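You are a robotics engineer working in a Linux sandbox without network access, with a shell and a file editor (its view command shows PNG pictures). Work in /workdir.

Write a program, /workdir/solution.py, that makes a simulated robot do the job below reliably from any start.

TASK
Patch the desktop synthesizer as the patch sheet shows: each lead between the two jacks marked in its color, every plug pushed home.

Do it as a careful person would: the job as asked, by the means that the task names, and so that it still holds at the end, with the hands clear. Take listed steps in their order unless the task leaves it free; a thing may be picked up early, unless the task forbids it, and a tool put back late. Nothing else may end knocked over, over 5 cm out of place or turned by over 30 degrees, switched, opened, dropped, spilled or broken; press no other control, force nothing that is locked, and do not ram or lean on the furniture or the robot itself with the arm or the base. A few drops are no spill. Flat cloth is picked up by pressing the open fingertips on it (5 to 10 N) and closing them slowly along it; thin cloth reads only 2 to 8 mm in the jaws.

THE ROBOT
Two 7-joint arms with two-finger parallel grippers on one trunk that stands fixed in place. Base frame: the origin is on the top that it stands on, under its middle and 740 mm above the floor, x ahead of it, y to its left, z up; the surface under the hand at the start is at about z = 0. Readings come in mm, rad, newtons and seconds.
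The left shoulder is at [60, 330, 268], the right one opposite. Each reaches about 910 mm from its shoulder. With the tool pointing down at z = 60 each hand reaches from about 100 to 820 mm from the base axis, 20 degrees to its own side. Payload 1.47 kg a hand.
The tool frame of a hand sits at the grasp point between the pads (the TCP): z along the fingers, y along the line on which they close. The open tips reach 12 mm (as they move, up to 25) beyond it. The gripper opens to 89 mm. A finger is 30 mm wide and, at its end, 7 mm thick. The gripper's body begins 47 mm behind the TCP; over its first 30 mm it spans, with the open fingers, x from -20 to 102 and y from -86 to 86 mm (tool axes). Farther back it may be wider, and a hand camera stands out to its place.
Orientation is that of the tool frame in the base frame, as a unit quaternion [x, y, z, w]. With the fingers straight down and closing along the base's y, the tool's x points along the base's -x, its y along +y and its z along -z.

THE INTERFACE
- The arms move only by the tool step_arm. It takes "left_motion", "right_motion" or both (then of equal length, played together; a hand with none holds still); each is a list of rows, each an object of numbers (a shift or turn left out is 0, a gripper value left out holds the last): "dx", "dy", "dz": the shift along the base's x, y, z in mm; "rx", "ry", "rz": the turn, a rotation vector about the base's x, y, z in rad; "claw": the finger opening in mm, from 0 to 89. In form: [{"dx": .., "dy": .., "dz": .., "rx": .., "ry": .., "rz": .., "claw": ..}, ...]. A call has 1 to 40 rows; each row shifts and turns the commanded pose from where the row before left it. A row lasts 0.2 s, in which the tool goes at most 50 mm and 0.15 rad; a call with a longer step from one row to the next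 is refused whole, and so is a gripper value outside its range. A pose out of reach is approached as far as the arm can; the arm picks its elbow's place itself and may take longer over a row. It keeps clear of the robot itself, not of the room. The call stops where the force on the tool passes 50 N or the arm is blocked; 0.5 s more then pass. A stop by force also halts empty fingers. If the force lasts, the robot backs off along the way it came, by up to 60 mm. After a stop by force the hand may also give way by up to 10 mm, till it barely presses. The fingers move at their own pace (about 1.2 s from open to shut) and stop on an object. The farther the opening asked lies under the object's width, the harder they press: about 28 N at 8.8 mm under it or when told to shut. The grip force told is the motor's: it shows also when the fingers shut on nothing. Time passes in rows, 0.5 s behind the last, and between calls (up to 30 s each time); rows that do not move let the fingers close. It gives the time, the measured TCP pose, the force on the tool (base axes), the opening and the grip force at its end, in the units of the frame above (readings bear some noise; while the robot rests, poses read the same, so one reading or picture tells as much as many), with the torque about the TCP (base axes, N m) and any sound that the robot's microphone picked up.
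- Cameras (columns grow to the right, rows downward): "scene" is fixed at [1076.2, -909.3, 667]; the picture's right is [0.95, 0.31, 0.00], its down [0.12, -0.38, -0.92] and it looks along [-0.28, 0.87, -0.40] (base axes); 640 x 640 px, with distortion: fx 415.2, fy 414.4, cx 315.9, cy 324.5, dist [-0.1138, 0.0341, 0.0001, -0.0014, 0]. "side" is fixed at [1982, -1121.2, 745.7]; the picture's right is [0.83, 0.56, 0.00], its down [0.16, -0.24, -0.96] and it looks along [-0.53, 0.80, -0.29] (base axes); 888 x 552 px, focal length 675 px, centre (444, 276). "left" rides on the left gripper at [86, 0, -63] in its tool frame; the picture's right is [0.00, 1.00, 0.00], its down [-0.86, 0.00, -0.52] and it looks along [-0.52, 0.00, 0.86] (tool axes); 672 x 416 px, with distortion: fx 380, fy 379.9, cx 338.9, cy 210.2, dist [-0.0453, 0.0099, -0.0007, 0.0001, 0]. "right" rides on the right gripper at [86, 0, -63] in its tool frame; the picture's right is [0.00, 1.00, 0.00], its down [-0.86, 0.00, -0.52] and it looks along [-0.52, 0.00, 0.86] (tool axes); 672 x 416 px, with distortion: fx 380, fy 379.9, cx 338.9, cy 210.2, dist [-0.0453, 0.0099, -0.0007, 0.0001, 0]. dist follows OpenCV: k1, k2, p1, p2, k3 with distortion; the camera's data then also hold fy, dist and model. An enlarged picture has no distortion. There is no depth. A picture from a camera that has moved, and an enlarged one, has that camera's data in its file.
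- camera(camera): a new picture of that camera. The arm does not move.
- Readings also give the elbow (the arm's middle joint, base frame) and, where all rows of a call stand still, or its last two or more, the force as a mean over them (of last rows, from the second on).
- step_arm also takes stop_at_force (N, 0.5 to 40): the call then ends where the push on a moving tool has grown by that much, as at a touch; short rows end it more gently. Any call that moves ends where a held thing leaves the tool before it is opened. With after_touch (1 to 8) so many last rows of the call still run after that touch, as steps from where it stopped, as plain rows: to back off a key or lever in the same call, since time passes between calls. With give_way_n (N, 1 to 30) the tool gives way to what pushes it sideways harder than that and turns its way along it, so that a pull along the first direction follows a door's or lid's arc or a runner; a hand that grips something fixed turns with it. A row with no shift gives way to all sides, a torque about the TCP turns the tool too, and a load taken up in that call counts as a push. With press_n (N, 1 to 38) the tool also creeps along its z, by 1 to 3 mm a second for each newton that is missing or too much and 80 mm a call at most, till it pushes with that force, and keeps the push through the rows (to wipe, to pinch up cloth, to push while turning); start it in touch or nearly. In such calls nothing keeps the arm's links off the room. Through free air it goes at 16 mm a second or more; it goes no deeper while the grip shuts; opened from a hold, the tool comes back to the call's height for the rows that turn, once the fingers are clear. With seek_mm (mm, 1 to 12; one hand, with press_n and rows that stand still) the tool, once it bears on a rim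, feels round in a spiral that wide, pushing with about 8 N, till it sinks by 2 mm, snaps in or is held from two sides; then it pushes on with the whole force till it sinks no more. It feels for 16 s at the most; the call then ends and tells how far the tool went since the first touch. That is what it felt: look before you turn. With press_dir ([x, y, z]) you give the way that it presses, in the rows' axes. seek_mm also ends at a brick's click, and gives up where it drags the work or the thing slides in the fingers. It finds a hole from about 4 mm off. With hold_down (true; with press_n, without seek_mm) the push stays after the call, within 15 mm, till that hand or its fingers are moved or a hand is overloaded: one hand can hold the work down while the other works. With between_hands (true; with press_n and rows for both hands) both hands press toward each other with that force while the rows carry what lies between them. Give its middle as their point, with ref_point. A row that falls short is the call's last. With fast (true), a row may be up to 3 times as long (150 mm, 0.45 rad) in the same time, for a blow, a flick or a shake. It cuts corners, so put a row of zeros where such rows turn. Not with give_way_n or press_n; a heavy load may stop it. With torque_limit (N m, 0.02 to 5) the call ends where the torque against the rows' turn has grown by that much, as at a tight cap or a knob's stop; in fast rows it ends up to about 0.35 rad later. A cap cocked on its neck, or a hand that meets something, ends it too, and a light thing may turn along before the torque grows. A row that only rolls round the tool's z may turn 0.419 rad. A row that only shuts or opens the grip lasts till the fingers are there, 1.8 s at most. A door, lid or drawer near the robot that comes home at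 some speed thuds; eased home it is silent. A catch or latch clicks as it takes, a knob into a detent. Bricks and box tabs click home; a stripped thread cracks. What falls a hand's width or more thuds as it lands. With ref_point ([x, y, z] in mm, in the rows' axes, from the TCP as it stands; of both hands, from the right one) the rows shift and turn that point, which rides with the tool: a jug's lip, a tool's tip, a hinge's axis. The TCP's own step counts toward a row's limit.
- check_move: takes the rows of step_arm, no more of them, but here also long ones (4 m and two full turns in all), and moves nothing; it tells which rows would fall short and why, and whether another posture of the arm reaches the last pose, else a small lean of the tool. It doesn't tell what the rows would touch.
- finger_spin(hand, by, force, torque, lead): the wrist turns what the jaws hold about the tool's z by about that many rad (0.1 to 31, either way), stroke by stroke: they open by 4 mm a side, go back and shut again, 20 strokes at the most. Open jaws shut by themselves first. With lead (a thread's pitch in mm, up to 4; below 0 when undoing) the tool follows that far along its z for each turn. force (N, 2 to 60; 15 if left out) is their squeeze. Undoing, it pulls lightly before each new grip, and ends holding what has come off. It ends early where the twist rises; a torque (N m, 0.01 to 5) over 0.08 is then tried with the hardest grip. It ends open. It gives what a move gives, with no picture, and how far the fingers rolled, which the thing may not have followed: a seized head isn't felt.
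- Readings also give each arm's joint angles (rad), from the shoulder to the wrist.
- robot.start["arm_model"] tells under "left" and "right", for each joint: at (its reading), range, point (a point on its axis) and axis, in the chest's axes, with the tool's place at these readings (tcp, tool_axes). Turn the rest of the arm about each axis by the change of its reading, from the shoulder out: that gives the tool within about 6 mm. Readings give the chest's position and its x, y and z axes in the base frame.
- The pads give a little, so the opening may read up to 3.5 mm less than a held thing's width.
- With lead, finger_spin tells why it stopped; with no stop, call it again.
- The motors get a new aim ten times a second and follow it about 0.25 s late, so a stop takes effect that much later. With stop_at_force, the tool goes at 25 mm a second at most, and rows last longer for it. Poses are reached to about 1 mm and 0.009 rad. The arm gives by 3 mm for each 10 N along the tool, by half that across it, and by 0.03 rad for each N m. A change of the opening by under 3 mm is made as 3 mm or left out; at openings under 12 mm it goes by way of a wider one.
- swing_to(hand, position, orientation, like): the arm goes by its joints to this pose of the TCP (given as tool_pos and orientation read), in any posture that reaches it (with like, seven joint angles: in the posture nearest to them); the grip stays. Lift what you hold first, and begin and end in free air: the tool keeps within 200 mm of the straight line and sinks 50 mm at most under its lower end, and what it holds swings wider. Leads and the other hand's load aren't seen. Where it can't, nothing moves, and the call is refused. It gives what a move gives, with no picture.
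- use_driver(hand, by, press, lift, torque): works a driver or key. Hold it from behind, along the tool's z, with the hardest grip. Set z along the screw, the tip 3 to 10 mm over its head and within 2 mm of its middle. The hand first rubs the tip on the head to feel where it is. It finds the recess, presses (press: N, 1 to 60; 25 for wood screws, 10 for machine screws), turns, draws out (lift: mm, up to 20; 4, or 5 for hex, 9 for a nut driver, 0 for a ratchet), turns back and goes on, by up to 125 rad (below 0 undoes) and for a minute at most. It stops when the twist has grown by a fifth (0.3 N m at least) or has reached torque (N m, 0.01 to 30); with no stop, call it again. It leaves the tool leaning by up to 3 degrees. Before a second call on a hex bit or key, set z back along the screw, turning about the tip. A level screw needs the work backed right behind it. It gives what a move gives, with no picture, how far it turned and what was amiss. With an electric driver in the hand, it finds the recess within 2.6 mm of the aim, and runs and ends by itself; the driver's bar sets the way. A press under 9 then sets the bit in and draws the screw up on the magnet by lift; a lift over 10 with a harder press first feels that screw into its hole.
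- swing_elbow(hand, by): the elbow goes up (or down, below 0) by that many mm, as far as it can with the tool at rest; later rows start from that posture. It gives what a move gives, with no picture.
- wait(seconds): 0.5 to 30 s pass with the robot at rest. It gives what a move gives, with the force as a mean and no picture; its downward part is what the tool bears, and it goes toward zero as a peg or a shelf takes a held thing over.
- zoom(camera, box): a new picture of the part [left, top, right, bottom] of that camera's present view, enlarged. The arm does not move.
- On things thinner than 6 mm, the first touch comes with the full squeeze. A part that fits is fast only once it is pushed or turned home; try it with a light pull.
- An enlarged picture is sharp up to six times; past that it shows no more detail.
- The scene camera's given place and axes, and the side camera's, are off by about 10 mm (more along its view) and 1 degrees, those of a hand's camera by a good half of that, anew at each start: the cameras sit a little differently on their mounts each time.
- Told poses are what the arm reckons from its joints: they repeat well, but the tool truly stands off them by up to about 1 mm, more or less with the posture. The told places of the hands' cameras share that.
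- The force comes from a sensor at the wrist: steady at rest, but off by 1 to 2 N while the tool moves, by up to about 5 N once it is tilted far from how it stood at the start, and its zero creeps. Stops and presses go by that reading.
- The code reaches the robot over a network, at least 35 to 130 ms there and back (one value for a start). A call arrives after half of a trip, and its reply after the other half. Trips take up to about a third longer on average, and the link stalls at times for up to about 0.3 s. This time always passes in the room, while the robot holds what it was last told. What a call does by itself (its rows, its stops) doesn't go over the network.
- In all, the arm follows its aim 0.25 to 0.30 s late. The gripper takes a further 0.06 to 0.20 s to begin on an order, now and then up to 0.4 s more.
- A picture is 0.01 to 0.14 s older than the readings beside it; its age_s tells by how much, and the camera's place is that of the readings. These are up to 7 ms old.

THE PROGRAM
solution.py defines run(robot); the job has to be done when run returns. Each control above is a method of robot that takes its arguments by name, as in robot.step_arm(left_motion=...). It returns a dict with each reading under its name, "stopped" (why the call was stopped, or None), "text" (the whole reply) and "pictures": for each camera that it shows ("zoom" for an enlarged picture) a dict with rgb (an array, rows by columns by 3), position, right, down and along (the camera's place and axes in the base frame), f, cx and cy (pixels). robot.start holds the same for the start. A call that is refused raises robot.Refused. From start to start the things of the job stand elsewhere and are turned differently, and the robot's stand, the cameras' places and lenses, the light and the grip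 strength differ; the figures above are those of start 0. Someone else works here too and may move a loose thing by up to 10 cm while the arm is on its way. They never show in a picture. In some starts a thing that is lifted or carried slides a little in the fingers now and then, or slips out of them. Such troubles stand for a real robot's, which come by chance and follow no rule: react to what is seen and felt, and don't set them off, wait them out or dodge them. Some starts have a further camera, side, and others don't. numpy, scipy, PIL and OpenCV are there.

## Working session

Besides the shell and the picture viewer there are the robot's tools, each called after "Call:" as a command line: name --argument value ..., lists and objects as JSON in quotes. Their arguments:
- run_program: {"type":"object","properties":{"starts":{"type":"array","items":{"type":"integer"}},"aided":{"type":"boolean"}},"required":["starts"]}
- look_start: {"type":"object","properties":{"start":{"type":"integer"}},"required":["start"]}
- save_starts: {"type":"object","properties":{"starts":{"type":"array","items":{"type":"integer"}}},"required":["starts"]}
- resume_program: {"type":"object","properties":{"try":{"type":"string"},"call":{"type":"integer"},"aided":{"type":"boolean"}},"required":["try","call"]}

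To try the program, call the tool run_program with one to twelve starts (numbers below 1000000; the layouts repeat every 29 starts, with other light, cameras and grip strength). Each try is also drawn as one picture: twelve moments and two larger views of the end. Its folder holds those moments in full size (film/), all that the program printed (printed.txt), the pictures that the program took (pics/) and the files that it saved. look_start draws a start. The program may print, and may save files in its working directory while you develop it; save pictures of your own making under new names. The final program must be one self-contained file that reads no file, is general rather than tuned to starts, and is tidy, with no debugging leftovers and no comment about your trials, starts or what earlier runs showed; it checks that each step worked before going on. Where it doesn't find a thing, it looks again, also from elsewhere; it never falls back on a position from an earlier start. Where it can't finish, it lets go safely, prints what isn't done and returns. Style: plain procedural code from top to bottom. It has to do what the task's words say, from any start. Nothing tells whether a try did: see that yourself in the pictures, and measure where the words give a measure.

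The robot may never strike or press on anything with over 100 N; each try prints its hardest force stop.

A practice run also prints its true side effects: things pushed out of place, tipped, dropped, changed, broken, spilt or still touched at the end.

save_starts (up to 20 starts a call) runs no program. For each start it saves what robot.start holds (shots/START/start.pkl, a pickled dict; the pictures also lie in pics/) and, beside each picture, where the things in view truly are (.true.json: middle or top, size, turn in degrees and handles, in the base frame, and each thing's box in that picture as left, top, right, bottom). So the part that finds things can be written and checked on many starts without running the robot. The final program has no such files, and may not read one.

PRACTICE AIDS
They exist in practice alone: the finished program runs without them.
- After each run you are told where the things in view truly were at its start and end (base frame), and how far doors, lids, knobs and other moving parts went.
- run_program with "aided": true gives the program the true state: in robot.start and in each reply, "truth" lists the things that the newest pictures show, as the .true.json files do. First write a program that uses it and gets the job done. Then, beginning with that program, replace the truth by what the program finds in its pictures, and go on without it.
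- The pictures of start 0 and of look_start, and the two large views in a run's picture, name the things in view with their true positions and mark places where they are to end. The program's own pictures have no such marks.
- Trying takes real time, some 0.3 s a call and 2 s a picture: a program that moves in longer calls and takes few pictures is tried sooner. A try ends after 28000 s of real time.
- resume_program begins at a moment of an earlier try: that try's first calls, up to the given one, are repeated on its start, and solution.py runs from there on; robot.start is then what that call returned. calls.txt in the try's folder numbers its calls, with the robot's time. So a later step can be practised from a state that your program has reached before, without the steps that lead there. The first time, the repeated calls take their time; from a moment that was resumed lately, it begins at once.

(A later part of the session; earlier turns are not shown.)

```bash
cd /workdir; cat src/j_handle.py
```

```text
# ---------------------------------------------------------------- handling a plug

def go_along(hand, way, step=25.0, **options):
    """Move along the stations; anything that stops the hand is a setback."""
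    stopped = glide(hand, [station_pose(station) for station in way], step, **options)
    if stopped:
        raise Setback("the hand was stopped: " + stopped)


def can_follow(hand, way):
    q = joints(hand)[None]
    return len(follow(hand, (q, q, np.zeros(1)), way)[0]) > 0


def settle(hand, pose, tolerance):
    """Correct what is left of the way to a pose close by."""
    for _ in range(4):
        if np.linalg.norm(pose_now(hand)[0] - pose[0]) > tolerance:
            glide(hand, [pose], 4)


def check_grip(hand):
    width = S.reading[hand + "_grip_width"]
    if not 9 < width < 2 * BARREL_RADIUS + 2:
        raise Setback("the fingers hold no plug (%.1f mm)" % width)


def pick_up(plan):
    """The fingertips go down round the barrel, or till they feel what it lies on."""
    hand, pick = plan.hand, plan.pick
    above = raised(pick, pick[0][2] + 18)
    go_along(hand, way_through(hand, [station_now(hand), raised(pick, HOVER_HEIGHT), above]), 35)
    command("wait", seconds=0.5)
    settle(hand, station_pose(above), 1.2)
    if glide(hand, [station_pose(pick)], 3, stop_at_force=4):
        note("touched at", (pose_now(hand)[0] - station_pose(pick)[0]))
        glide(hand, [shifted(pose_now(hand), UP)])
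    else:
        settle(hand, station_pose(pick), 0.8)
    set_grip(hand, 0)
    note_held("picked", hand)
    check_grip(hand)


def aim(hand, jack, tilt):
    """Where the camera sees the jack, and how it sees the plug."""
    place = to_base(S.synth, JACKS[jack])
    view = held_picture(hand, PINCH + PINCH_TO_TIP * held_axis(tilt), place + 17 * heading(np.arange(8) * np.pi / 4))
    note_view("aim", view, jack=jack, tilt=tilt)
    tilts, balls = held_plugs(view, tilt)
    spots = {number: pixel for number, pixel in spot_jacks(view, S.synth, 8).items() if number == jack}
    if not spots:
        view = look(hand)
        spots = fit_synth(view, S.synth, (12, 5))[1]
    if not spots:
        raise Setback("the jack is not where it was")
    offsets = []
    for number, pixel in spots.items():
        camera, sight = ray(view, pixel)
        offsets.append(camera + sight * (place[2] - camera[2]) / sight[2] - to_base(S.synth, JACKS[number]))
    offset = np.median(offsets, 0)
    note("hole offset", offset, len(spots))
    S.synth = frame(S.synth.origin + 0.3 * offset, S.synth.yaw)
    return place + offset, tilts, balls


def tool_point(hand, point):
    position, axes = pose_now(hand)
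    return position + point @ axes.T


def feel_tilt(hand, hole, tilt, tilts, balls):
    """Touch the panel beside the jack: gives the plug's tilt and where the pin's round end is in the tool."""
    axes = pose_now(hand)[1]
    beside = hole + 5 * axes[:, 1] - axes @ balls[np.abs(tilts - tilt).argmin()]
    glide(hand, [(np.r_[beside[:2], pose_now(hand)[0][2] - 5], axes)], 4, stop_at_force=3)
    if not glide(hand, [shifted(pose_now(hand), (hole[2] + 14 - tool_point(hand, PINCH)[2]) * UP)], 1.2, stop_at_force=2.5):
        raise Setback("the pin did not meet the panel")
    best = np.abs(tool_point(hand, balls)[:, 2] - PIN_RADIUS - hole[2]).argmin()
    note_held("touch %d %s" % (np.degrees(tilts[best]), balls[best]), hand)
    return tilts[best], balls[best]


def stand_up(hand, hole, yaw, ball):
    """Set the tip into the jack's mouth and, pressing lightly, take the pinch on over the jack."""
    axes, ahead = pose_now(hand)[1], heading(yaw)
    glide(hand, [shifted(pose_now(hand), 4 * UP)], 4)
    for height in (3.5, 2.3, 1.1):
        glide(hand, [(hole - ahead + (PIN_RADIUS + height) * UP - axes @ ball, axes)], 3)
    for _ in range(12):
        rest = (hole - tool_point(hand, PINCH)) @ ahead
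        if rest < 0.5:
            break
        steps = int(min(4, np.ceil(rest)))
        shift = ahead * min(rest / steps, 1.0)
        step_rows(hand, [{}] * (5 * (_ == 0)) + [dict(dx=shift[0], dy=shift[1])] * steps, press_n=3, press_dir=[0, 0, -1])
        note_held("arc %s" % ((tool_point(hand, PINCH) - hole) @ np.c_[ahead, axes[:, 1], UP]), hand, ahead)
    return np.linalg.norm(ball - PINCH) + PIN_RADIUS - (tool_point(hand, PINCH) - hole)[2]


def press(hand, most, travel_limit):
    """Push down in steps, giving way sideways, till the plug snaps in; tells whether it did."""
    height, snapped, waited = pose_now(hand)[0][2], False, 0
    while not snapped and waited < 4 and height - pose_now(hand)[0][2] < travel_limit:
        force = force_now(hand) - S.force_zero
        down = np.clip(0.35 * (most - force[2]), 0, 2.2)
        waited += down < 1
        if step_rows(hand, [dict(dx=0.22 * force[0], dy=0.22 * force[1], dz=-down)]):
            break
        snapped = "snap" in S.reading["text"]
    note("press %.1f" % (height - pose_now(hand)[0][2]), force_now(hand) - S.force_zero, snapped)
    for _ in range(2):
        force = force_now(hand) - S.force_zero
        if np.linalg.norm(force) > 5:
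            step_rows(hand, [dict(dx=0.15 * force[0], dy=0.15 * force[1], dz=0.27 * force[2])])
    return snapped


def push_in(plan):
    """Put the held plug into the jack and press it home, with a new grip if it slides or sticks."""
    hand, jack, tilt = plan.hand, plan.jack, plan.tilt
    for attempt in range(3):
        go_along(hand, seating_stations(jack, plan.yaw)[:1], 5, stop_at_force=6)
        check_grip(hand)
        hole, tilts, balls = aim(hand, jack, tilt)
        S.force_zero = force_now(hand)
        tilt, ball = feel_tilt(hand, hole, tilt, tilts, balls)
        depth = stand_up(hand, hole, plan.yaw, ball)
        note("depth", depth)
        if 2.5 < depth < 9 or attempt == 0 and depth > 1 and np.linalg.norm(force_now(hand)[:2]) > 3:
            break
        glide(hand, [shifted(pose_now(hand), 12 * UP)], 5)
        if attempt == 2:
            raise Setback("the pin did not find the jack")
    if press(hand, 30, PIN_LENGTH + 2.5 - depth):
        return
    note_held("stuck", hand)
    for _ in range(2):
        set_grip(hand, READY_OPENING)
        glide(hand, [station_pose(holding(np.array([0, 0, 19]), hole + 20 * UP, plan.yaw, -UPRIGHT_TILT))], 3, stop_at_force=8)
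        set_grip(hand, 0)
        note_held("regrip", hand)
        check_grip(hand)
        if press(hand, 42, 11):
            return
    raise Setback("the plug did not go home")


def let_go(hand):
    set_grip(hand, READY_OPENING)
    here = station_now(hand)
    go_along(hand, [raised(here, here[0][2] + 30)], 10)
    go_along(hand, [raised(here, max(HOVER_HEIGHT, here[0][2] + 30))])


def carry_out(colour, plan):
    hand = plan.hand
    pick_up(plan)
    go_along(hand, plan.carry)
    check_grip(hand)
    if plan.jack is not None:
        push_in(plan)
        S.seated[plan.jack] = colour
    S.lying[colour] = plan.laid
    let_go(hand)


def put_down(hand, colour):
    """After a setback: lay down near the synthesizer what the fingers may hold, and lift the hand clear."""
    if 1.5 < S.reading[hand + "_grip_width"] < READY_OPENING - 4:
        glide(hand, [shifted(pose_now(hand), 25 * UP)], 8)
        here = station_now(hand)
        high = raised(here, max(here[0][2], 180 if room_at(here[0][None] * [1, 1, 0])[0] < 0 else 115))
        places = [place[:3] for place in laying_places(colour)] if seated_jack(colour) is not None else []
        for u in range(-200, 201, 50):
            for v in (-190, -160, -130):
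                place = to_base(S.synth, [u, v, 9 - PANEL_HEIGHT])
                cost = 2 * HOPELESS + np.linalg.norm((place - here[0])[:2]) / 60 + (v + 190) / 40 + crowding(place, colour)
                places += [(cost, place, yaw) for yaw in (here[1], S.synth.yaw - np.pi / 2) if table_margin(place) > 10]
        for _, place, yaw in sorted(places, key=lambda item: item[0]):
            down = place + 20 * UP, yaw, 0.25
            way = way_through(hand, [here, high, raised(down, high[0][2]), raised(down, down[0][2] + 23)])
            if can_follow(hand, way + [down]):
                glide(hand, [station_pose(station) for station in way])
                glide(hand, [shifted(pose_now(hand), -23 * UP)], 5, stop_at_force=4)
                break
    set_grip(hand, READY_OPENING)
    here = station_now(hand)
    glide(hand, [station_pose(raised(here, max(HOVER_HEIGHT + 30, here[0][2])))], 15)
```

```bash
cd /workdir; cat src/h_plug.py
```

```text
# ---------------------------------------------------------------- finding plugs

def learn_colours(hand, views):
    """A table for this camera: how likely each colour of pixel shows each lead, judged by the panel's white."""
    points = to_base(S.synth, [[54 * module - 189 + u, v, 0] for module in (0, 3)
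                               for u in range(-20, 21, 5) for v in range(-66, 30, 6)])
    seen = np.concatenate([sample(view, points[None])[0][in_picture(view, points, 3)]
                           for view in views if view.hand == hand]).astype(float)
    cast = seen[seen.max(1) < 250].sum(0)
    white = np.percentile(seen[:, 1], 62) * cast / cast[1]
    kinds = [(shade, 0.28, (0, 0.08, 0.18)) for shade in COLOURS.values()]
    kinds += [(shade, 0.25, (0, 0.05)) for shade in BACKGROUNDS]
    levels = np.arange(4, 256, 8, dtype=np.float32)
    pixels = np.stack(np.meshgrid(levels, levels, levels, indexing="ij"), -1).reshape(-1, 3)
    odds = []
    for shade, dimmest, glosses in kinds:
        shown = np.array([np.minimum(white * gain * (np.array(shade) + gloss), 255)
                          for gain in np.geomspace(dimmest, 1.4, 16) for gloss in glosses], np.float32)
        spread = 5 + 0.035 * np.linalg.norm(shown, axis=1)
        odds.append((np.exp(-0.5 * (pair_distances(pixels, shown) / spread) ** 2) / spread ** 3).mean(1))
    total, S.colour_table[hand] = sum(odds) + 2e-7, {}
    for odd, (name, shade) in zip(odds, COLOURS.items()):
        strength = (pixels / white).min(1) if name == "white" else np.ptp(pixels / white, axis=1) / np.ptp(shade)
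        S.colour_table[hand][name] = (strength * odd / total).astype(np.float32).reshape(32, 32, 32)


def likeness(view, colour, size):
    """How much each pixel shows the lead, from 0 to 1, with size pixels to the mm; the sheet is left out."""
    rgb = cv2.GaussianBlur(view.rgb, (0, 0), 0.6) >> 3
    image = S.colour_table[view.hand][colour][rgb[..., 0], rgb[..., 1], rgb[..., 2]]
    nearby = cv2.dilate(cv2.GaussianBlur(image, (0, 0), 1.5 * size), np.ones((int(24 * size) | 1,) * 2, np.uint8))
    image = np.clip(image / np.maximum(0.65 * nearby, 0.2) - 0.25, 0, 1)
    face = on_sheet(S.sheet, *np.mgrid[-SHEET_HALF_WIDTH:SHEET_HALF_WIDTH:22j, 0:300:16j])
    face = project(view, face[in_picture(view, face, -300)])
    if len(face):
        cv2.fillConvexPoly(image, cv2.convexHull(face.astype(np.int32)), 0)
    knobs = to_base(S.synth, [[u, v, z] for u in range(-212, 213, 53) for v in (30, 54) for z in (0, 15)])
    if colour == "white" and in_picture(view, knobs, -300).any():
        cv2.fillConvexPoly(image, cv2.convexHull(project(view, knobs[in_picture(view, knobs, -300)]).astype(np.int32)), 0)
    return cv2.GaussianBlur(image, (0, 0), 0.5 * size)


def plug_template(gap):
    """Spots just inside and outside a plug's outline, as rows (from the tip, sideways, bulge of a rim, weight)."""
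    sides = [(s, k * w, 0, 0, k) for s, w in ((17, 5.6), (20, 5.6), (24, 5.6), (28, 5.6), (32, 5.6), (35, 5.5))
             for k in (-1, 1)]
    front = [(13.8, w, -np.sqrt(27 - w * w), -1, 0) for w in (-3.8, -3, 3, 3.8)]
    back = [(s, k * w, 1.5, 0, k) for s, w in ((40.5, 4.7), (46, 2.9), (49.5, 2.6)) for k in (-1, 1)]
    return np.array([(s + way * gap * ds, w + way * gap * dw, bulge, -way * weight / len(spots))
                     for weight, spots in ((0.5, sides), (0.2, front), (0.3, back))
                     for s, w, bulge, ds, dw in spots for way in (-1, 1)])


def plug_scores(views, images, points, axes, gap=1.4):
    """How well the two best pictures show a plug at each point with each axis; 1 is a perfect match."""
    from_tip, sideways, bulge, weights = plug_template(gap).T
    scores = [np.zeros(len(points))]
    for view, image in zip(views, images):
        sight = unit(points - view.told[0])
        across = np.cross(axes, sight)
        slant = np.abs((axes * sight).sum(1)) / np.maximum(np.linalg.norm(across, axis=1), 0.3)
        along = POINT_TO_TIP - from_tip - slant[:, None] * bulge
        spots = points[:, None] + along[..., None] * axes[:, None] + sideways[:, None] * unit(across)[:, None]
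        scores.append(sample(view, spots, image) @ weights * in_picture(view, points, 4))
    return np.sort(scores, axis=0)[-2:].mean(0) - 0.0004 * np.abs(points[:, 2] - 10)


def blob_pixels(image, size):
    """Where the colour lies about as thick as a plug's barrel."""
    thick = cv2.GaussianBlur(image, (0, 0), 3.5 * size) - 0.8 * cv2.GaussianBlur(image, (0, 0), 12 * size)
    window = np.ones((int(16 * size) | 1,) * 2, np.uint8)
    rows, columns = np.nonzero((thick == cv2.dilate(thick, window)) & (thick > 0.25))
    order = np.argsort(-thick[rows, columns])
    return np.c_[columns, rows][order]


def refine_plug(views, images, point, axis):
    """Draw places and axes at random, each time round the best of those before; gives (score, point, axis)."""
    random, mean, spread = np.random.default_rng(0), np.r_[point, 14 * axis], np.diag([9.0, 9, 25, 9, 9, 25])
    for gap in np.geomspace(2.2, 0.7, 12):
        tried = random.multivariate_normal(mean, spread, 240)
        tried[:, 3:] = 14 * unit(tried[:, 3:])
        good = tried[np.argsort(-plug_scores(views, images, tried[:, :3], tried[:, 3:] / 14, gap))[:24]]
        mean, spread = good.mean(0), 0.35 * spread + (good - mean).T @ (good - mean) / len(good)
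    return plug_scores(views, images, mean[None, :3], unit(mean[None, 3:]))[0], mean[:3], unit(mean[3:])


def fit_plug(views, images, points):
    """The best plug near a row of points, as (score, point, axis)."""
    axes = np.array([np.cos(dip) * heading(yaw) - np.sin(dip) * UP for dip in (0.1, 0.6, 1.1)
                     for yaw in np.radians(np.arange(0, 360, 12))])
    points, axes = np.repeat(points, len(axes), 0), np.tile(axes, (len(points), 1))
    scores = plug_scores(views, images, points, axes, 2.4)
    first = axes[scores.argmax()]
    if scores.max() < 0.15:
        return scores.max(), points[0], first
    starts = [np.where(way * axes @ first > 0, scores, -1).argmax() for way in (1, -1)]
    return max((refine_plug(views, images, points[k], axes[k]) for k in starts), key=lambda fit: fit[0])


def find_plugs(colour, views, centre, reach, least):
    """The loose plugs of that colour within reach of the centre, the plainest first."""
    sizes = [view.f / (1.1 * view.told[0][2]) for view in views]
    images = [likeness(view, colour, size) for view, size in zip(views, sizes)]
    found = []
    for view, image, size in zip(views, images, sizes):
        tried = 0
        for pixel in blob_pixels(image, size):
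            camera, sight = ray(view, pixel)
            points = camera + np.outer((np.arange(5, 125, 7) - camera[2]) / min(sight[2], -0.1), sight)
            points = points[(np.linalg.norm((points - centre)[:, :2], axis=1) < reach) & (sheet_distance(points) > 0)]
            known = any(np.linalg.norm(np.cross(plug.point - camera, sight)) < 9 for plug in found if plug.score > 0.6)
            if len(points) and not known and tried < 8:
                tried += 1
                score, point, axis = fit_plug(views, images, points)
                found.append(SimpleNamespace(score=score, point=point, axis=axis))
    plugs, taken = [], [to_base(S.synth, JACKS[jack] + 13 * UP) for jack in S.seated]
    for plug in sorted(found, key=lambda plug: -plug.score):
        if plug.score > least and all(np.linalg.norm(plug.point - point) > 14 for point in taken):
            plugs.append(plug)
            taken.append(plug.point)
    return plugs


# ---------------------------------------------------------------- the plug in the fingers

def held_axis(tilt):
    return np.stack([np.sin(tilt), np.zeros_like(tilt, float), np.cos(tilt)], -1)


def held_picture(hand, around=()):
    position, axes = pose_now(hand)
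    corners = np.array([[x, y, z] for x, z in ((-2, 60), (8, 22)) for y in (-14, 14)])
    return look_closer(hand, np.array([*(corners @ axes.T + position), *around]))


def pin_outline(camera, tilt):
    """Spots on the outline of the pin and the barrel's rim, from the ball of the tip: (spots, outward ways, weights)."""
    axis, side = held_axis(tilt), heading(np.pi / 2)
    sight = unit(PINCH + PINCH_TO_TIP * axis - camera)
    ahead, near = unit(axis - (axis @ sight) * sight), held_axis(tilt + np.pi / 2)
    ways = [np.cos(angle) * ahead + np.sin(angle) * side for angle in np.linspace(-1.05, 1.05, 7)]
    spots = [(PIN_RADIUS * way, way, 0.25 / 7) for way in ways]
    spots += [(k * PIN_RADIUS * side - back * axis, k * side, 0.4 / 16) for back in range(1, 9) for k in (-1, 1)]
    face, bulge = (PIN_RADIUS - PIN_LENGTH) * axis, np.sign(near @ ahead) * near
    spots += [(face + k * w * side + np.sqrt(25 - w * w) * bulge, ahead, 0.35 / 8) for w in (2.4, 3, 3.6, 4.2) for k in (-1, 1)]
    return [np.array(part) for part in zip(*spots)]


def sight_of_pin(views):
    """The camera's place and its line of sight to the ball of the held plug's tip, both in the tool frame."""
    camera = (camera_pose(views[0])[0] - views[0].tool[0]) @ views[0].tool[1]
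    roots = [np.sqrt(cv2.GaussianBlur(view.rgb.astype(np.float32), (0, 0), view.f / 1000) + 4) for view in views]
    lengths, sideways = (part.reshape(-1, 1) for part in np.meshgrid(np.arange(21, 39, 0.2), np.arange(-2, 2.1, 0.2)))
    fits = []
    for tilt in np.radians(np.arange(14, 88, 6)):
        balls = PINCH + lengths * held_axis(tilt) + sideways * heading(np.pi / 2)
        spots, ways, weights = pin_outline(camera, tilt)
        scores = 0
        for view, image in zip(views, roots):
            inner, outer = (sample(view, (balls[:, None] + spots + gap * ways) @ view.tool[1].T + view.tool[0], image)
                            for gap in (-0.25, 0.25))
            scores = scores + np.sqrt(np.linalg.norm(outer - inner, axis=2)) @ weights / len(views)
        fits.append((scores.max(), tilt, balls[scores.argmax()]))
    score, tilt, ball = max(fits, key=lambda fit: fit[0])
    note("pin", score, "tilt %d" % np.degrees(tilt), ball)
    if score < 0.8:
        raise Setback("no plug shows in the fingers")
    return camera, unit(ball - camera)
```

```bash
cd /workdir; cat src/i_plan.py
```

```text
# ---------------------------------------------------------------- planning a plug's way
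#
# A plug is picked up lying, and so sits aslant in the fingers.  Its tip is set into the jack's mouth and the hand
# goes on over the jack, which stands the plug up.  A station is (place of the fingertips, yaw, lean).

def station_pose(station):
    axes = tool_axes(*station[1:])
    return station[0] - axes @ FINGERTIPS, axes


def holding(point, place, yaw, lean):
    """The station that has this point of the tool at that place."""
    return place + tool_axes(yaw, lean) @ (FINGERTIPS - point), yaw, lean


def station_now(hand):
    position, axes = pose_now(hand)
    yaw = yaw_of(axes[:, 1]) + np.pi / 2
    return position + axes @ FINGERTIPS, yaw, np.arcsin(axes[:, 2] @ heading(yaw))


def raised(station, height):
    return np.r_[station[0][:2], height], station[1], station[2]


def foot_of(hand):
    return S.arms[hand].points[0] * [1, 1, 0]


def wrist_turn(hand, station):
    return wrap(station[1] - yaw_of(station[0] - foot_of(hand)))


def way_through(hand, stations):
    """Stations in short steps; the way goes round the arm's foot and keeps the wrist off its stop."""
    foot, way = foot_of(hand), []
    for a, b in zip(stations, stations[1:]):
        turns = wrist_turn(hand, a), wrist_turn(hand, b)
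        radii = [min(260, np.linalg.norm((s[0] - foot)[:2])) for s in (a, b)]
        steps = int(np.ceil(max(np.linalg.norm(b[0] - a[0]) / 40, abs(turns[1] - turns[0]) / 0.25,
                                abs(b[2] - a[2]) / 0.15, 1)))
        for share in np.arange(1, steps + 1) / steps:
            out = a[0] + (b[0] - a[0]) * share - foot
            out[:2] *= max(1, np.interp(share, (0, 1), radii) / np.linalg.norm(out[:2]))
            way.append((foot + out, yaw_of(out) + np.interp(share, (0, 1), turns), a[2] + (b[2] - a[2]) * share))
    return way


def strain_at(hand, stations, count=12):
    """The least awkwardness with which the arm takes each station; infinite where it cannot."""
    arm = S.arms[hand]
    positions, axes = (np.repeat(part, count, 0) for part in zip(*map(station_pose, stations)))
    q, good = solve_joints(arm, first_guesses(arm, positions, count), (positions, axes), 22)
    strain = np.full(len(q), np.inf)
    for rows in np.array_split(np.flatnonzero(good & (limit_margin(arm, q) > 0.14)), len(q) // 400 + 1):
        if len(rows):
            strain[rows] = np.where(clearance(arm, q[rows], PARKED) > 0, awkwardness(arm, q[rows]), np.inf)
    return strain.reshape(-1, count).min(1)


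def follow(hand, tracks, stations):
    """Let the arm follow stations from each (first posture, present posture, worst awkwardness) that can."""
    first, q, worst = tracks
    arm = S.arms[hand]
    for station in stations:
        if len(q):
            q, reached = solve_joints(arm, q, station_pose(station), 5)
            good = reached & (limit_margin(arm, q) > 0.14) & (clearance(arm, q, PARKED) > 0)
            first, q, worst = first[good], q[good], np.maximum(worst, awkwardness(arm, q))[good]
    return first, q, worst


def first_tracks(hand, pick, standing):
    """Postures over the plug, unlike each other, followed down to it; or only the present one."""
    over = raised(pick, HOVER_HEIGHT)
    if standing:
        q = joints(hand)[None]
        return follow(hand, (q, q, np.zeros(1)), way_through(hand, [station_now(hand), over, pick]))
    starts = []
    for q in postures(S.arms[hand], station_pose(over), PARKED, ARCH_HEIGHT, 72):
        if all(np.abs(q - other).max() > 0.25 for other in starts):
            starts.append(q)
    starts = np.array(starts[:14]).reshape(-1, 7)
    return follow(hand, (starts, starts, np.zeros(len(starts))), way_through(hand, [over, pick]))


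def dip_of(plug):
    return np.arcsin(-plug.axis[2])


def grips_on(plug):
    """The pads take only a short piece of the barrel, with their rear corner, so that it can turn."""
    place, dip, grips = plug.point - (PINCH_TO_TIP - POINT_TO_TIP) * plug.axis, dip_of(plug), []
    for tilt, cost in GRIP_TILTS:
        lean = max(-0.1, np.pi / 2 - tilt - dip)
        if lean < 0.75:
            grips.append(SimpleNamespace(tilt=np.pi / 2 - dip - lean, cost=cost,
                                         pick=holding(PINCH, place, yaw_of(plug.axis), lean)))
    return grips


def jack_station(jack, yaw, back, height):
    """The pinch so far before the jack and so high over it."""
    return holding(PINCH, to_base(S.synth, JACKS[jack] + UP * height) - back * heading(yaw), yaw, -UPRIGHT_TILT)


def seating_stations(jack, yaw):
    """Looking at the jack, with the tip in its mouth, and with the plug at home."""
    return [jack_station(jack, yaw, back, height) for back, height in ((19, 40), (21, 22), (0, PINCH_TO_TIP - PIN_LENGTH))]


def seated_jack(colour):
    return next((jack for jack in S.patch[colour] if jack in S.seated), None)


def arch_points():
    """Points along the cables that rise from the seated plugs."""
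    points, angle = [np.array([[0, 0, -999.0]])], np.linspace(0, np.pi, 13)[:, None]
    for colour in set(S.seated.values()):
        ends = JACKS[[jack for jack in S.seated if S.seated[jack] == colour]]
        height = 0.45 * np.sqrt(max(CABLE_LENGTH ** 2 - (np.ptp(ends, axis=0) ** 2).sum(), 0)) if len(ends) == 2 else 30
        points.append(ends[0] + (ends[-1] - ends[0]) * (1 - np.cos(angle)) / 2 + UP * (35 + height * np.sin(angle)))
    return to_base(S.synth, np.concatenate(points))


def brushing(station, arches):
    """How much the gripper would push into the cables; the camera, which can hook them, counts most."""
    position, axes = station_pose(station)
    spheres = np.array(FINGER_SPHERES + GRIPPER_SPHERES, float)
    depth = spheres[:, 3] + 15 - pair_distances(spheres[:, :3] @ axes.T + position, arches).min(1)
    return np.maximum(depth, 0) @ np.where(spheres[:, 0] > 50, 4, 1) / 150


def hidden(station, jack, arches):
    """How near the seated plugs and their cables come to the camera's line of sight to the jack."""
    position, axes = station_pose(station)
    sight = np.linspace(position + axes @ CAMERA_IN_TOOL, to_base(S.synth, JACKS[jack]), 20)
    things = np.concatenate([arches] + [to_base(S.synth, JACKS[[j]] + [[0, 0, 8], [0, 0, 22]]) for j in S.seated])
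    return max(0, 18 - pair_distances(sight, things).min()) / 6


def winding(hand, stations, other_end):
    """The cable leaves the fingers away from the camera: the cost of its going round them at the last station."""
    cost, before = 0, None
    for station in stations:
        wrist, toward = wrist_turn(hand, station), yaw_of(other_end - station[0])
        yaw = yaw_of(station[0] - foot_of(hand)) + wrist
        if before is None:
            angle = wrap(yaw + np.pi - toward)
        else:
            angle = angle + yaw - before[0] - wrap(toward - before[1])
            cost = 0.1 * np.abs(yaw - before[0])
        before = yaw, toward
    cost = cost + np.where(np.abs(wrist) > 3.05, np.inf, 0)
    return cost + np.interp(np.abs(angle), (0, 1.9, 2.6, 3.3, 6.5), (0, 0.25, 1, 3.5, 7))


def remembered(key, work):
    """Work a thing out only once for each state of the panel."""
    key = key, frozenset(S.seated), tuple(np.round(S.synth.origin / 15))
    if key not in S.memory:
        S.memory[key] = work()
    return S.memory[key]


def seating_costs(hand, jack, other_end, pick=None):
    """What speaks against each yaw at the jack, and the arm's strain; the pick is given if the other end is seated."""
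    def at_the_jack():
        stations, arches = [seating_stations(jack, yaw) for yaw in S.synth.yaw + JACK_YAWS], arch_points()
        return (strain_at(hand, [station for three in stations for station in three[1:]]).reshape(-1, 2).max(1),
                np.array([brushing(home, arches) + hidden(first, jack, arches) for first, _, home in stations]))

    strain, cost = remembered((hand, "jack", jack), at_the_jack)
    last = to_base(S.synth, JACKS[jack]), S.synth.yaw + JACK_YAWS
    return cost + winding(hand, [last] if pick is None else [pick, last], other_end), strain


def feet_distance(points):
    return pair_distances(np.atleast_2d(points)[:, :2], np.array([(0, 0)] + [foot_of(h)[:2] for h in HANDS])).min()


def table_margin(place):
    """How far the place lies within that part of the table on which things were seen."""
    return cv2.pointPolygonTest(S.table, place[:2], True)


def crowding(points, colour):
    """Grows as the points near the other leads that lie about."""
    others = [np.linspace(p[0].point, p[-1].point, 20) for c, p in S.lying.items() if c != colour and p]
    nearest = min([pair_distances(np.atleast_2d(points), line).min() for line in others], default=70)
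    return max(0, 70 - nearest) / 30


def lying_plug(place, yaw):
    return SimpleNamespace(point=place, axis=np.cos(LOOSE_END_DIP) * heading(yaw) - np.sin(LOOSE_END_DIP) * UP, score=0)


def resting_places(jack, colour):
    """Where the loose end may lie, on the table or the panel, while its other plug sits in the jack: (cost, place)."""
    hole, arches, places = to_base(S.synth, JACKS[jack]), arch_points(), []
    others = arches[np.linalg.norm((arches - hole)[:, :2], axis=1) > 5, :2]
    spots = [JACKS[jack] + (LOOSE_END_REACH - 25 * (k % 2)) * heading(k * np.pi / 18) for k in range(36)]
    spots = [spot - PANEL_HEIGHT * UP for spot in spots if spot[1] < SYNTH_HALF[1]]
    spots += [np.array([JACKS[jack, 0] + way * LOOSE_END_REACH, -26, 0]) for way in (-1, 1)]
    for spot in spots:
        place, cost = to_base(S.synth, spot + 9 * UP), 0.0
        if spot[2] == 0:
            shades = MODULE_RGB[np.clip((spot[0] + [196, 216, 236]) // 54, 0, 7).astype(int)]
            free, cost = abs(spot[0]) < 185, 0.4 + 0.8 * np.mean(unit(shades) @ unit(np.array(COLOURS[colour])) > 0.97)
            cost += 2 * (colour == "white")
        else:
            free = room_at(place[None])[0] > 40 and feet_distance(place) > 120 and table_margin(place) > 5
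            cost = max(0, 45 - table_margin(place)) / 30
        gaps = pair_distances(np.linspace(hole, place, 8)[3:, :2], others).min(1, initial=999)
        if free and gaps[-1] > 70:
            places.append((cost + crowding(place, colour) + max(0, 30 - gaps.min()) / 20, place))
    return places


def sequel_costs(colour, jack, ends):
    """With the jack taken, the cost of seating each loose end (place, yaw), however it comes to lie about there."""
    seated, S.seated = S.seated, {**S.seated, jack: colour}
    second, anchor = next(j for j in S.patch[colour] if j != jack), to_base(S.synth, JACKS[jack])
    plugs = [lying_plug(place + turn(UP * yaw)[:, :2] @ shift, yaw + twist) for place, yaw in ends
             for shift, twist in (((0, 0), 0), ((18, 18), 0.3), ((-10, -22), -0.3))]
    grips = [grip for plug in plugs for grip in grips_on(plug)]
    costs = np.full(len(grips), HOPELESS)
    for hand in HANDS:
        for k, strain in enumerate(strain_at(hand, [grip.pick for grip in grips], 8)):
            if strain < np.inf:
                cost, later = seating_costs(hand, second, anchor, grips[k].pick)
                costs[k] = min(costs[k], grips[k].cost + (cost + np.maximum(strain, later)).min())
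    S.seated = seated
    return costs.reshape(len(ends), 3, -1).min(2).mean(1)


def loose_ends(colour, jack):
    """How the far plug could lie, pointing away from the jack: (cost till it is seated too, place, yaw)."""
    def work():
        places = resting_places(jack, colour)
        ends = [(place, yaw_of(place - to_base(S.synth, JACKS[jack]))) for _, place in places]
        sequels = sequel_costs(colour, jack, ends) if ends else []
        return [(cost + sequel, *end) for (cost, _), end, sequel in zip(places, ends, sequels)]

    return remembered(("ends", jack), work)


def carry_stations(pick, last, resting_place, arches, hanging_height):
    """From the pick to the last station, over the cables between; a lead that hangs free is laid down on the way."""
    first = pick[0] if resting_place is None else resting_place + 65 * heading(last[1])
    near = pair_distances(arches[:, :2], np.linspace(first, last[0], 12)[:, :2]).min(1) < 35
    height = np.clip(arches[near, 2].max(initial=0) + 35, 135, 225)
    if resting_place is None:
        middle = [raised(pick, max(height, pick[0][2] + 55))]
    else:
        middle = [raised((pick[0] - 60 * heading(pick[1]), pick[1], 0), hanging_height)]
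        middle += [raised((first + share * (last[0] - first), last[1], 0), z) for share, z in
                   ((0, hanging_height), (0, first[2] + 285), (0.35, max(first[2] + 235, height)))]
    return [pick, raised(pick, pick[0][2] + 30), *middle, raised((*last[:2], 0), height), last]


def hanging_clear(way, arches, flip=0.0):
    """Whether a lead that hangs from the fingers passes everything on the level part of the way."""
    top = max(s[0][2] for s in way)
    points = np.array([s[0] - reach * heading(s[1] + flip) - UP * drop for s in way if s[0][2] > top - 1
                       for reach, drop in ((65, 60), (70, 130), (70, 200), (70, 255))])
    feet = pair_distances(points[:, :2], np.array([foot_of(hand)[:2] for hand in HANDS]))
    return min(room_at(points).min() - 25, feet.min() - 90, pair_distances(points, arches).min() - 45) > 0


def clear_way(hand, make_stations, arches, hanging, flip=0.0):
    """The way through the stations made for the least height at which a hanging lead passes everything, or None."""
    for height in (345, 400, 470):
        way = way_through(hand, make_stations(height))
        if not hanging or hanging_clear(way, arches, flip):
            return way
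    return None


def seating_choices(colour, plugs, standing):
    """Every way to seat one of the plugs, as (hoped cost, cost without strain, taking, jack, far plug's pose, yaw)."""
    anchor, choices = seated_jack(colour), []
    if anchor is None:
        ends = [(jack, *end) for jack in S.patch[colour] for end in loose_ends(colour, jack)]
    else:
        ends = [(jack, 0, to_base(S.synth, JACKS[anchor]), 0) for jack in S.patch[colour] if jack != anchor]
    for hand in [standing] if standing else HANDS:
        switch = 0.3 * (np.abs(joints(other_hand(hand)) - PARKED).max() > 0.35)
        for plug, grip in ((plug, grip) for plug in plugs for grip in grips_on(plug)):
            taking = SimpleNamespace(hand=hand, plug=plug, grip=grip, tracks=first_tracks(hand, grip.pick, standing),
                                     misses={})
            for jack, end_cost, *end in ends if len(taking.tracks[0]) else []:
                cost, strain = seating_costs(hand, jack, end[0], None if anchor is None else grip.pick)
                cost = cost + end_cost + switch + grip.cost
                hope = cost + np.maximum(strain, taking.tracks[2].min())
                choices += [(hope[k], cost[k], taking, jack, end, S.synth.yaw + JACK_YAWS[k])
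                            for k in np.flatnonzero(hope < np.inf)]
    return sorted(choices, key=lambda choice: choice[0])


def plan_plug(colour, plugs, standing=None):
    """The best plan found to seat one of these plugs, or None; a standing hand starts from its present posture."""
    arches, hanging, best, effort = arch_points(), seated_jack(colour) is None, None, 0
    for hope, cost, taking, jack, end, yaw in seating_choices(colour, plugs, standing):
        if effort > 250 or best and (hope > best.cost - 0.1 or effort > 40):
            break
        if taking.misses.get((jack, yaw), 0) > 3:
            continue
        hand, pick, seating = taking.hand, taking.grip.pick, seating_stations(jack, yaw)
        carry = clear_way(hand, lambda height: carry_stations(pick, seating[0], end[0] if hanging else None, arches, height),
                          arches, hanging)
        if carry is not None:
            effort += 1
            first, _, worst = follow(hand, taking.tracks, carry + way_through(hand, seating + [raised(seating[-1], HOVER_HEIGHT)]))
            taking.misses[jack, yaw] = taking.misses.get((jack, yaw), 0) + 1
            if len(first) and (best is None or cost + worst.min() < best.cost):
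                best = SimpleNamespace(cost=cost + worst.min(), hand=hand, posture=first[worst.argmin()], carry=carry,
                                       plug=taking.plug, pick=pick, tilt=taking.grip.tilt, jack=jack, yaw=yaw,
                                       laid=[lying_plug(*end)] * hanging)
    return best


def laying_places(colour):
    """Where to put a lead down for a better pick: (cost, held plug's place, its yaw, the far plug's place or None)."""
    if seated_jack(colour) is not None:
        return [(*end, None) for end in loose_ends(colour, seated_jack(colour))]
    lines = [np.linspace(far, far + (CABLE_LENGTH + 2 * POINT_TO_CABLE) * heading(S.synth.yaw + angle), 12)
             for u in range(-180, 181, 60) for v in (-135, -170, -205) for angle in np.radians([0, 20, -20, 180, 160, 200])
             for far in [to_base(S.synth, [u, v, BARREL_RADIUS - PANEL_HEIGHT])]]
    lines = [line for line in lines if room_at(line).min() > 25 and feet_distance(line) > 90 and table_margin(line[-1]) > 10]
    if not lines:
        return []
    picks = [grips_on(lying_plug(line[0], yaw_of(line[0] - line[-1])))[0].pick for line in lines]
    strains = np.min([strain_at(hand, picks) for hand in HANDS], 0)
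    return [(strain + 0.3 * crowding(line, colour), line[-1], yaw_of(line[-1] - line[0]), line[0])
            for strain, line in zip(strains, lines) if strain < np.inf]


def plan_move(colour, plugs, standing=None):
    """A plan to take a plug in any grip and lay its lead down where it can be picked up properly, or None."""
    arches, places, choices, best = arch_points(), laying_places(colour), [], None
    for hand in [standing] if standing else HANDS:
        for plug in plugs:
            for flip, lean in ((flip, lean) for flip in (0, np.pi) for lean in (0, 0.4, -0.4)):
                pick = holding(np.array([-22 * lean, 0, 19 + 6 * abs(lean)]), plug.point, yaw_of(plug.axis) + flip, lean)
                tracks = first_tracks(hand, pick, standing)
                if len(tracks[0]):
                    choices += [(place[0] + abs(lean), hand, plug, pick, flip, tracks, place[1:]) for place in places]
    for cost, hand, plug, pick, flip, tracks, (place, yaw, far) in sorted(choices, key=lambda c: c[0] + c[5][2].min())[:150]:
        if best and cost + tracks[2].min() > best.cost - 0.1:
            break
        down = place + UP * (3 + POINT_TO_TIP * abs(plug.axis[2])), yaw + flip, pick[2]
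        for height in (330, 390, 470) if far is not None else (max(115, pick[0][2] + 60),):
            stations = [pick, raised(pick, height), raised(down, height), down]
            if far is not None:
                stations[2:3] = [(far + reach * heading(yaw) + z * UP, *down[1:])
                                 for reach, z in ((65, height), (65, 285), (180, 170), (262, 75))]
            way = way_through(hand, stations)
            if far is None or hanging_clear(way, arches, flip):
                first, _, worst = follow(hand, tracks, way + way_through(hand, [down, raised(down, HOVER_HEIGHT)]))
                if len(first) and (best is None or cost + worst.min() < best.cost):
                    laid = [lying_plug(place, yaw)] + ([] if far is None else [lying_plug(far, yaw + np.pi)])
                    best = SimpleNamespace(cost=cost + worst.min(), hand=hand, posture=first[worst.argmin()],
                                           carry=way, plug=plug, pick=pick, jack=None, laid=laid)
                break
    return best
```

```bash
cd /workdir; cat src/k_run.py; cat src/c_move.py
```

```text
# ---------------------------------------------------------------- the job

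def loose_count(colour):
    return sum(jack not in S.seated for jack in S.patch[colour])


def find_synth_again(views):
    """Follow the synthesizer if the pictures show that it has been moved."""
    near = max(len(fit_synth(view, S.synth, (5,))[1]) for view in views)
    far = find_synth(views, S.synth.origin, 130, S.synth.yaw + np.radians(np.arange(-24, 25, 3)))
    if len(far[1]) > max(5, 2 * near):
        note("synth moved", far[0].origin - S.synth.origin, near, len(far[1]))
        S.synth = far[0]


def search(colours, places, twist=0.0):
    """Look at one place after another (u, v) till the loose plugs of these colours have been seen."""
    for colour in colours:
        S.lying[colour] = []
    for u, v in places:
        missing = [colour for colour in colours if len(S.lying[colour]) < loose_count(colour)]
        if not missing:
            return
        target = to_base(S.synth, [u, v, -PANEL_HEIGHT])
        views = look_round(target, twist)
        note_view("search", *views, centre=target)
        if abs(u) < SYNTH_HALF[0] and views:
            find_synth_again(views)
        for colour in missing:
            for plug in find_plugs(colour, views, target, 290, 0.6):
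                plain = plug.score > 0.72 or room_at(plug.point[None] * [1, 1, 0])[0] > 10
                apart = [np.linalg.norm(plug.point - known.point) for known in S.lying[colour]]
                if plain and len(apart) < loose_count(colour) and all(20 < d < CABLE_LENGTH + 70 for d in apart):
                    note("found", colour, plug.score, to_frame(S.synth, plug.point), plug.axis @ S.synth.axes)
                    S.lying[colour].append(plug)


def look_at_plug(hand, colour, plug):
    """Two close pictures from either side of where the plug should be; gives it as they show it, or None."""
    place, yaw, lean = raised(station_now(hand), HOVER_HEIGHT)
    corners = plug.point + 95 * np.array([[1, 0, 0], [-1, 0, 0], [0, 1, 0], [0, -1, 0]])
    views, used = [], []
    for shift, lean in (((0, 65), 0.1), ((0, -65), 0.1), ((0, 0), 0.1), ((-70, 0), 0.3), ((70, 0), 0.0), ((0, 0), lean)):
        way = way_through(hand, [station_now(hand), (place + turn(UP * yaw)[:, :2] @ shift, yaw, lean)])
        if len(views) < 2 and can_follow(hand, way):
            go_along(hand, way, 40)
            views.append(look_closer(hand, corners))
    note_view("plug", *views, centre=plug.point, colour=colour)
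    seen = [p for p in find_plugs(colour, views, plug.point, 130, 0.62)
            if p.score > 0.72 or room_at(p.point[None] * [1, 1, 0])[0] > 10]
    return max(seen, key=lambda p: p.score - np.linalg.norm(p.point - plug.point) / 500, default=None)


def choose_plan(colour, plugs, standing=None):
    """Seat a plug if that is easy enough, else lay the lead down better; the more often it was moved, the less picky."""
    plan = plan_plug(colour, plugs, standing)
    if plan is None or seated_jack(colour) is not None and plan.cost > 6 + 2 * S.moves[colour]:
        move = plan_move(colour, plugs, standing)
        if plan is None or move is not None and move.cost < plan.cost - 1:
            return move
    return plan


def approach(colour):
    """Bring a hand over a loose plug of the lead and measure the plug; gives the plan to go on from there."""
    measured = None
    for _ in range(4):
        plan = choose_plan(colour, S.lying[colour])
        if plan is None:
            raise Setback("no way to take a plug of the %s lead" % colour)
        note("plan", colour, describe(plan))
        S.hand = plan.hand
        park(other_hand(plan.hand))
        travel(plan.hand, plan.posture)
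        if plan.plug is measured:
            return plan
        measured = look_at_plug(plan.hand, colour, plan.plug)
        if measured is None:
            raise Setback("the %s plug is not where it was" % colour)
        note_seen(colour, measured, plan.plug)
        S.lying[colour] = [measured if plug is plan.plug else plug for plug in S.lying[colour]]
        close = choose_plan(colour, [measured], plan.hand)
        if close is not None and (close.jack is None) <= (plan.jack is None) and close.cost < plan.cost + 1:
            note("then", describe(close))
            return close
    raise Setback("no steady plan for the %s lead" % colour)


def patch_lead(colour):
    """Seat the lead's loose plugs, looking for them anew after each setback."""
    for attempt in range(8):
        if loose_count(colour) == 0:
            return
        try:
            if not S.lying[colour]:
                near = to_frame(S.synth, S.last_place[colour])[:2]
                places = sorted(SEARCH_PLACES, key=lambda place: np.linalg.norm(place - near))
                search([colour], [(np.clip(near[0], -150, 150), -90)] + places, 0.5 * (attempt % 3 - 1))
            S.last_place[colour] = S.lying[colour][0].point if S.lying[colour] else S.last_place[colour]
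            plan = approach(colour)
            S.moves[colour] += plan.jack is None
            carry_out(colour, plan)
            note_scene(colour)
        except Setback as setback:
            print("The %s lead: %s" % (colour, setback))
            note_scene("fail_" + colour)
            S.last_place[colour] = pose_now(S.hand)[0]
            put_down(S.hand, colour)
            S.lying[colour] = []


def check_panel():
    """Look at the seated plugs from several sides; those that don't show are no longer counted as seated."""
    unseen = set(S.seated)
    for hand, twist in zip(2 * (S.hand, other_hand(S.hand)), (0, 0, 0.4, 0.4)):
        if unseen:
            park(other_hand(hand))
            for view in panel_views(hand, twist):
                note_view("check", view)
                for colour in {S.seated[jack] for jack in unseen}:
                    image = likeness(view, colour, view.f / 380)
                    for jack in unseen & set(S.patch[colour]):
                        barrel = to_base(S.synth, JACKS[jack] + np.outer([4, 9, 14, 19], UP))
                        if in_picture(view, barrel).all() and sample(view, barrel[None], image).min() > 0.5:
                            unseen.remove(jack)
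    for jack in unseen:
        print("No %s plug shows in %s." % (S.seated.pop(jack), JACK_NAMES[jack]))


def lead_order():
    """From one end of the panel to the other, beginning where an arm's foot stands in front of it."""
    feet = to_frame(S.synth, [foot_of(hand) for hand in HANDS])
    way = -1 if any(v < 0 and 0 < u < SYNTH_HALF[0] + 35 for u, v, _ in feet) else 1
    return sorted(S.patch, key=lambda colour: way * JACKS[S.patch[colour], 0].mean())


def get_ready(robot):
    S.robot, S.reading = robot, robot.start
    S.arms = {hand: make_arm(robot.start, hand) for hand in HANDS}
    S.mount = {hand: np.zeros(6) for hand in HANDS}
    S.synth = S.sheet = None
    S.lens, S.colour_table, S.patch, S.seated, S.lying, S.memory = {}, {}, {}, {}, {}, {}
    S.free_height, S.hand = SHEET_HEIGHT + 20, HANDS[0]


def look_things_over():
    survey()
    views = calibrate_hands()
    for hand in HANDS:
        learn_colours(hand, views)
    S.patch = read_patch()
    S.moves = dict.fromkeys(S.patch, 0)
    S.last_place = {colour: S.synth.origin for colour in S.patch}
    search(list(S.patch), SEARCH_PLACES[:3])
    known = [plug.point for plugs in S.lying.values() for plug in plugs] + [foot_of(hand) for hand in HANDS]
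    known += list(to_base(S.synth, [[u, -200, 0] for u in (-SYNTH_HALF[0], SYNTH_HALF[0])]))
    S.table = cv2.convexHull(np.array(known, np.float32)[:, :2].copy())


def run(robot):
    get_ready(robot)
    try:
        look_things_over()
        for _ in range(3):
            for colour in lead_order():
                patch_lead(colour)
            check_panel()
            if not any(loose_count(colour) for colour in S.patch):
                break
    except Setback as setback:
        print("Stopping:", setback)
    for hand in HANDS:
        try:
            park(hand)
        except Setback as setback:
            print("The %s hand stays where it is: %s" % (hand, setback))
    undone = ["%s in %s" % (colour, JACK_NAMES[jack]) for colour in S.patch for jack in S.patch[colour] if jack not in S.seated]
    if undone or not S.patch:
        print("Not done:", ", ".join(undone) or "no lead is patched")
    else:
        print("All leads are patched.")

# ---------------------------------------------------------------- moving

def other_hand(hand):
    return HANDS[hand == "left"]


def joints(hand):
    return np.array(S.reading[hand + "_joint angles"], float)


def pose_now(hand):
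    return (np.array(S.reading[hand + "_tool_pos"], float),
            Rotation.from_quat(S.reading[hand + "_orientation"]).as_matrix())


def force_now(hand):
    return np.array(S.reading[hand + "_wrist_force"], float)


def command(name, **arguments):
    S.reading = getattr(S.robot, name)(**arguments)
    return S.reading


def step_rows(hand, rows, **options):
    """Play rows; tells why they were stopped, or None."""
    for first in range(0, len(rows), 40):
        if command("step_arm", **{hand + "_motion": rows[first:first + 40]}, **options)["stopped"]:
            return S.reading["stopped"]
    return None


def set_grip(hand, opening):
    step_rows(hand, [{"claw": float(opening)}])


def glide(hand, poses, step=25.0, **options):
    """Move the tool along straight lines through the poses; tells why it was stopped, or None."""
    path = [pose_now(hand)]
    for pose in poses:
        path += between(path[-1], pose, step, min(0.12, step / 150))
    rows = []
    for a, b in zip(path, path[1:]):
        values = np.r_[b[0] - a[0], Rotation.from_matrix(b[1] @ a[1].T).as_rotvec()]
        rows.append(dict(zip(("dx", "dy", "dz", "rx", "ry", "rz"), values.tolist())))
    return step_rows(hand, rows, **options)


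def find_route(arm, start, goal, floor, seed):
    """Joint postures from start to goal with clear straight moves between them (two random trees)."""
    ends = clearance(arm, [start, goal], floor=floor)
    least = min(0.0, ends.min() - 3)

    def clear(a, b):
        count = int(np.abs(b - a).max() / 0.04) + 2
        return clearance(arm, np.linspace(a, b, count), floor=floor).min() >= least

    if clear(start, goal):
        return [goal]
    random = np.random.default_rng(seed)
    low = np.maximum(np.minimum(start, goal) - 1.0, arm.limits[:, 0] + 0.1)
    high = np.minimum(np.maximum(start, goal) + 1.0, arm.limits[:, 1] - 0.1)
    trees = [[[start]], [[goal]]]
    for attempt in range(500):
        grown, met = trees[attempt % 2], trees[1 - attempt % 2]
        aim = random.uniform(low, high)
        branch = min(grown, key=lambda b: np.linalg.norm(b[-1] - aim))
        node = branch[-1] + (aim - branch[-1]) * min(1, 0.7 / np.linalg.norm(aim - branch[-1]))
        if not clear(branch[-1], node):
            continue
        grown.append(branch + [node])
        facing = min(met, key=lambda b: np.linalg.norm(b[-1] - node))
        if clear(node, facing[-1]):
            route = (grown[-1] + facing[::-1])[::1 - 2 * (attempt % 2)]
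            short, at = [], 0
            while at < len(route) - 1:
                at = next(k for k in range(len(route) - 1, at, -1) if k == at + 1 or clear(route[at], route[k]))
                short.append(route[at])
            return short
    return None


def swing(hand, goal, halvings=2):
    """One straight move of the joints, in pieces short enough for swing_to."""
    arm, start = S.arms[hand], joints(hand)
    pieces = int(np.ceil((np.abs(goal - start) / [0.35, 0.28, 0.4, 0.35, 0.5, 0.4, 0.7]).max()))
    for q in np.linspace(start, goal, pieces + 1)[1:]:
        position, axes = tool_pose(arm, q)
        try:
            command("swing_to", hand=hand, position=position.tolist(),
                    orientation=Rotation.from_matrix(axes).as_quat().tolist(), like=q.tolist())
        except S.robot.Refused as refusal:
            note("refused", refusal, joints(hand), q)
            if halvings == 0:
                glide(hand, [(position, axes)])
            else:
                swing(hand, (joints(hand) + q) / 2, halvings - 1)
                swing(hand, q, halvings - 1)
        if S.reading["stopped"]:
            raise Setback("a swing was stopped: " + S.reading["stopped"])


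def travel(hand, goal, floor=None):
    """Take the empty hand through free air to a posture."""
    for seed in range(3):
        route = find_route(S.arms[hand], joints(hand), goal, floor or S.free_height, seed)
        if route is None:
            continue
        try:
            for q in route:
                swing(hand, q)
            if np.abs(joints(hand) - goal).max() < 0.35:
                return
        except Setback as setback:
            print("Trying another way:", setback)
    raise Setback("no free way for the %s arm" % hand)


def travel_to_pose(hand, pose, floor=None):
    """Take the empty hand to a pose in a comfortable posture near its present one; tells whether there is one."""
    arm = S.arms[hand]
    options = postures(arm, pose, floor=floor or S.free_height)
    if len(options):
        cost = awkwardness(arm, options) + 0.25 * np.linalg.norm(options - joints(hand), axis=1)
        travel(hand, options[cost.argmin()], floor)
    return len(options) > 0


def park(hand):
    if np.abs(joints(hand) - PARKED).max() > 0.35:
        travel(hand, PARKED)
```

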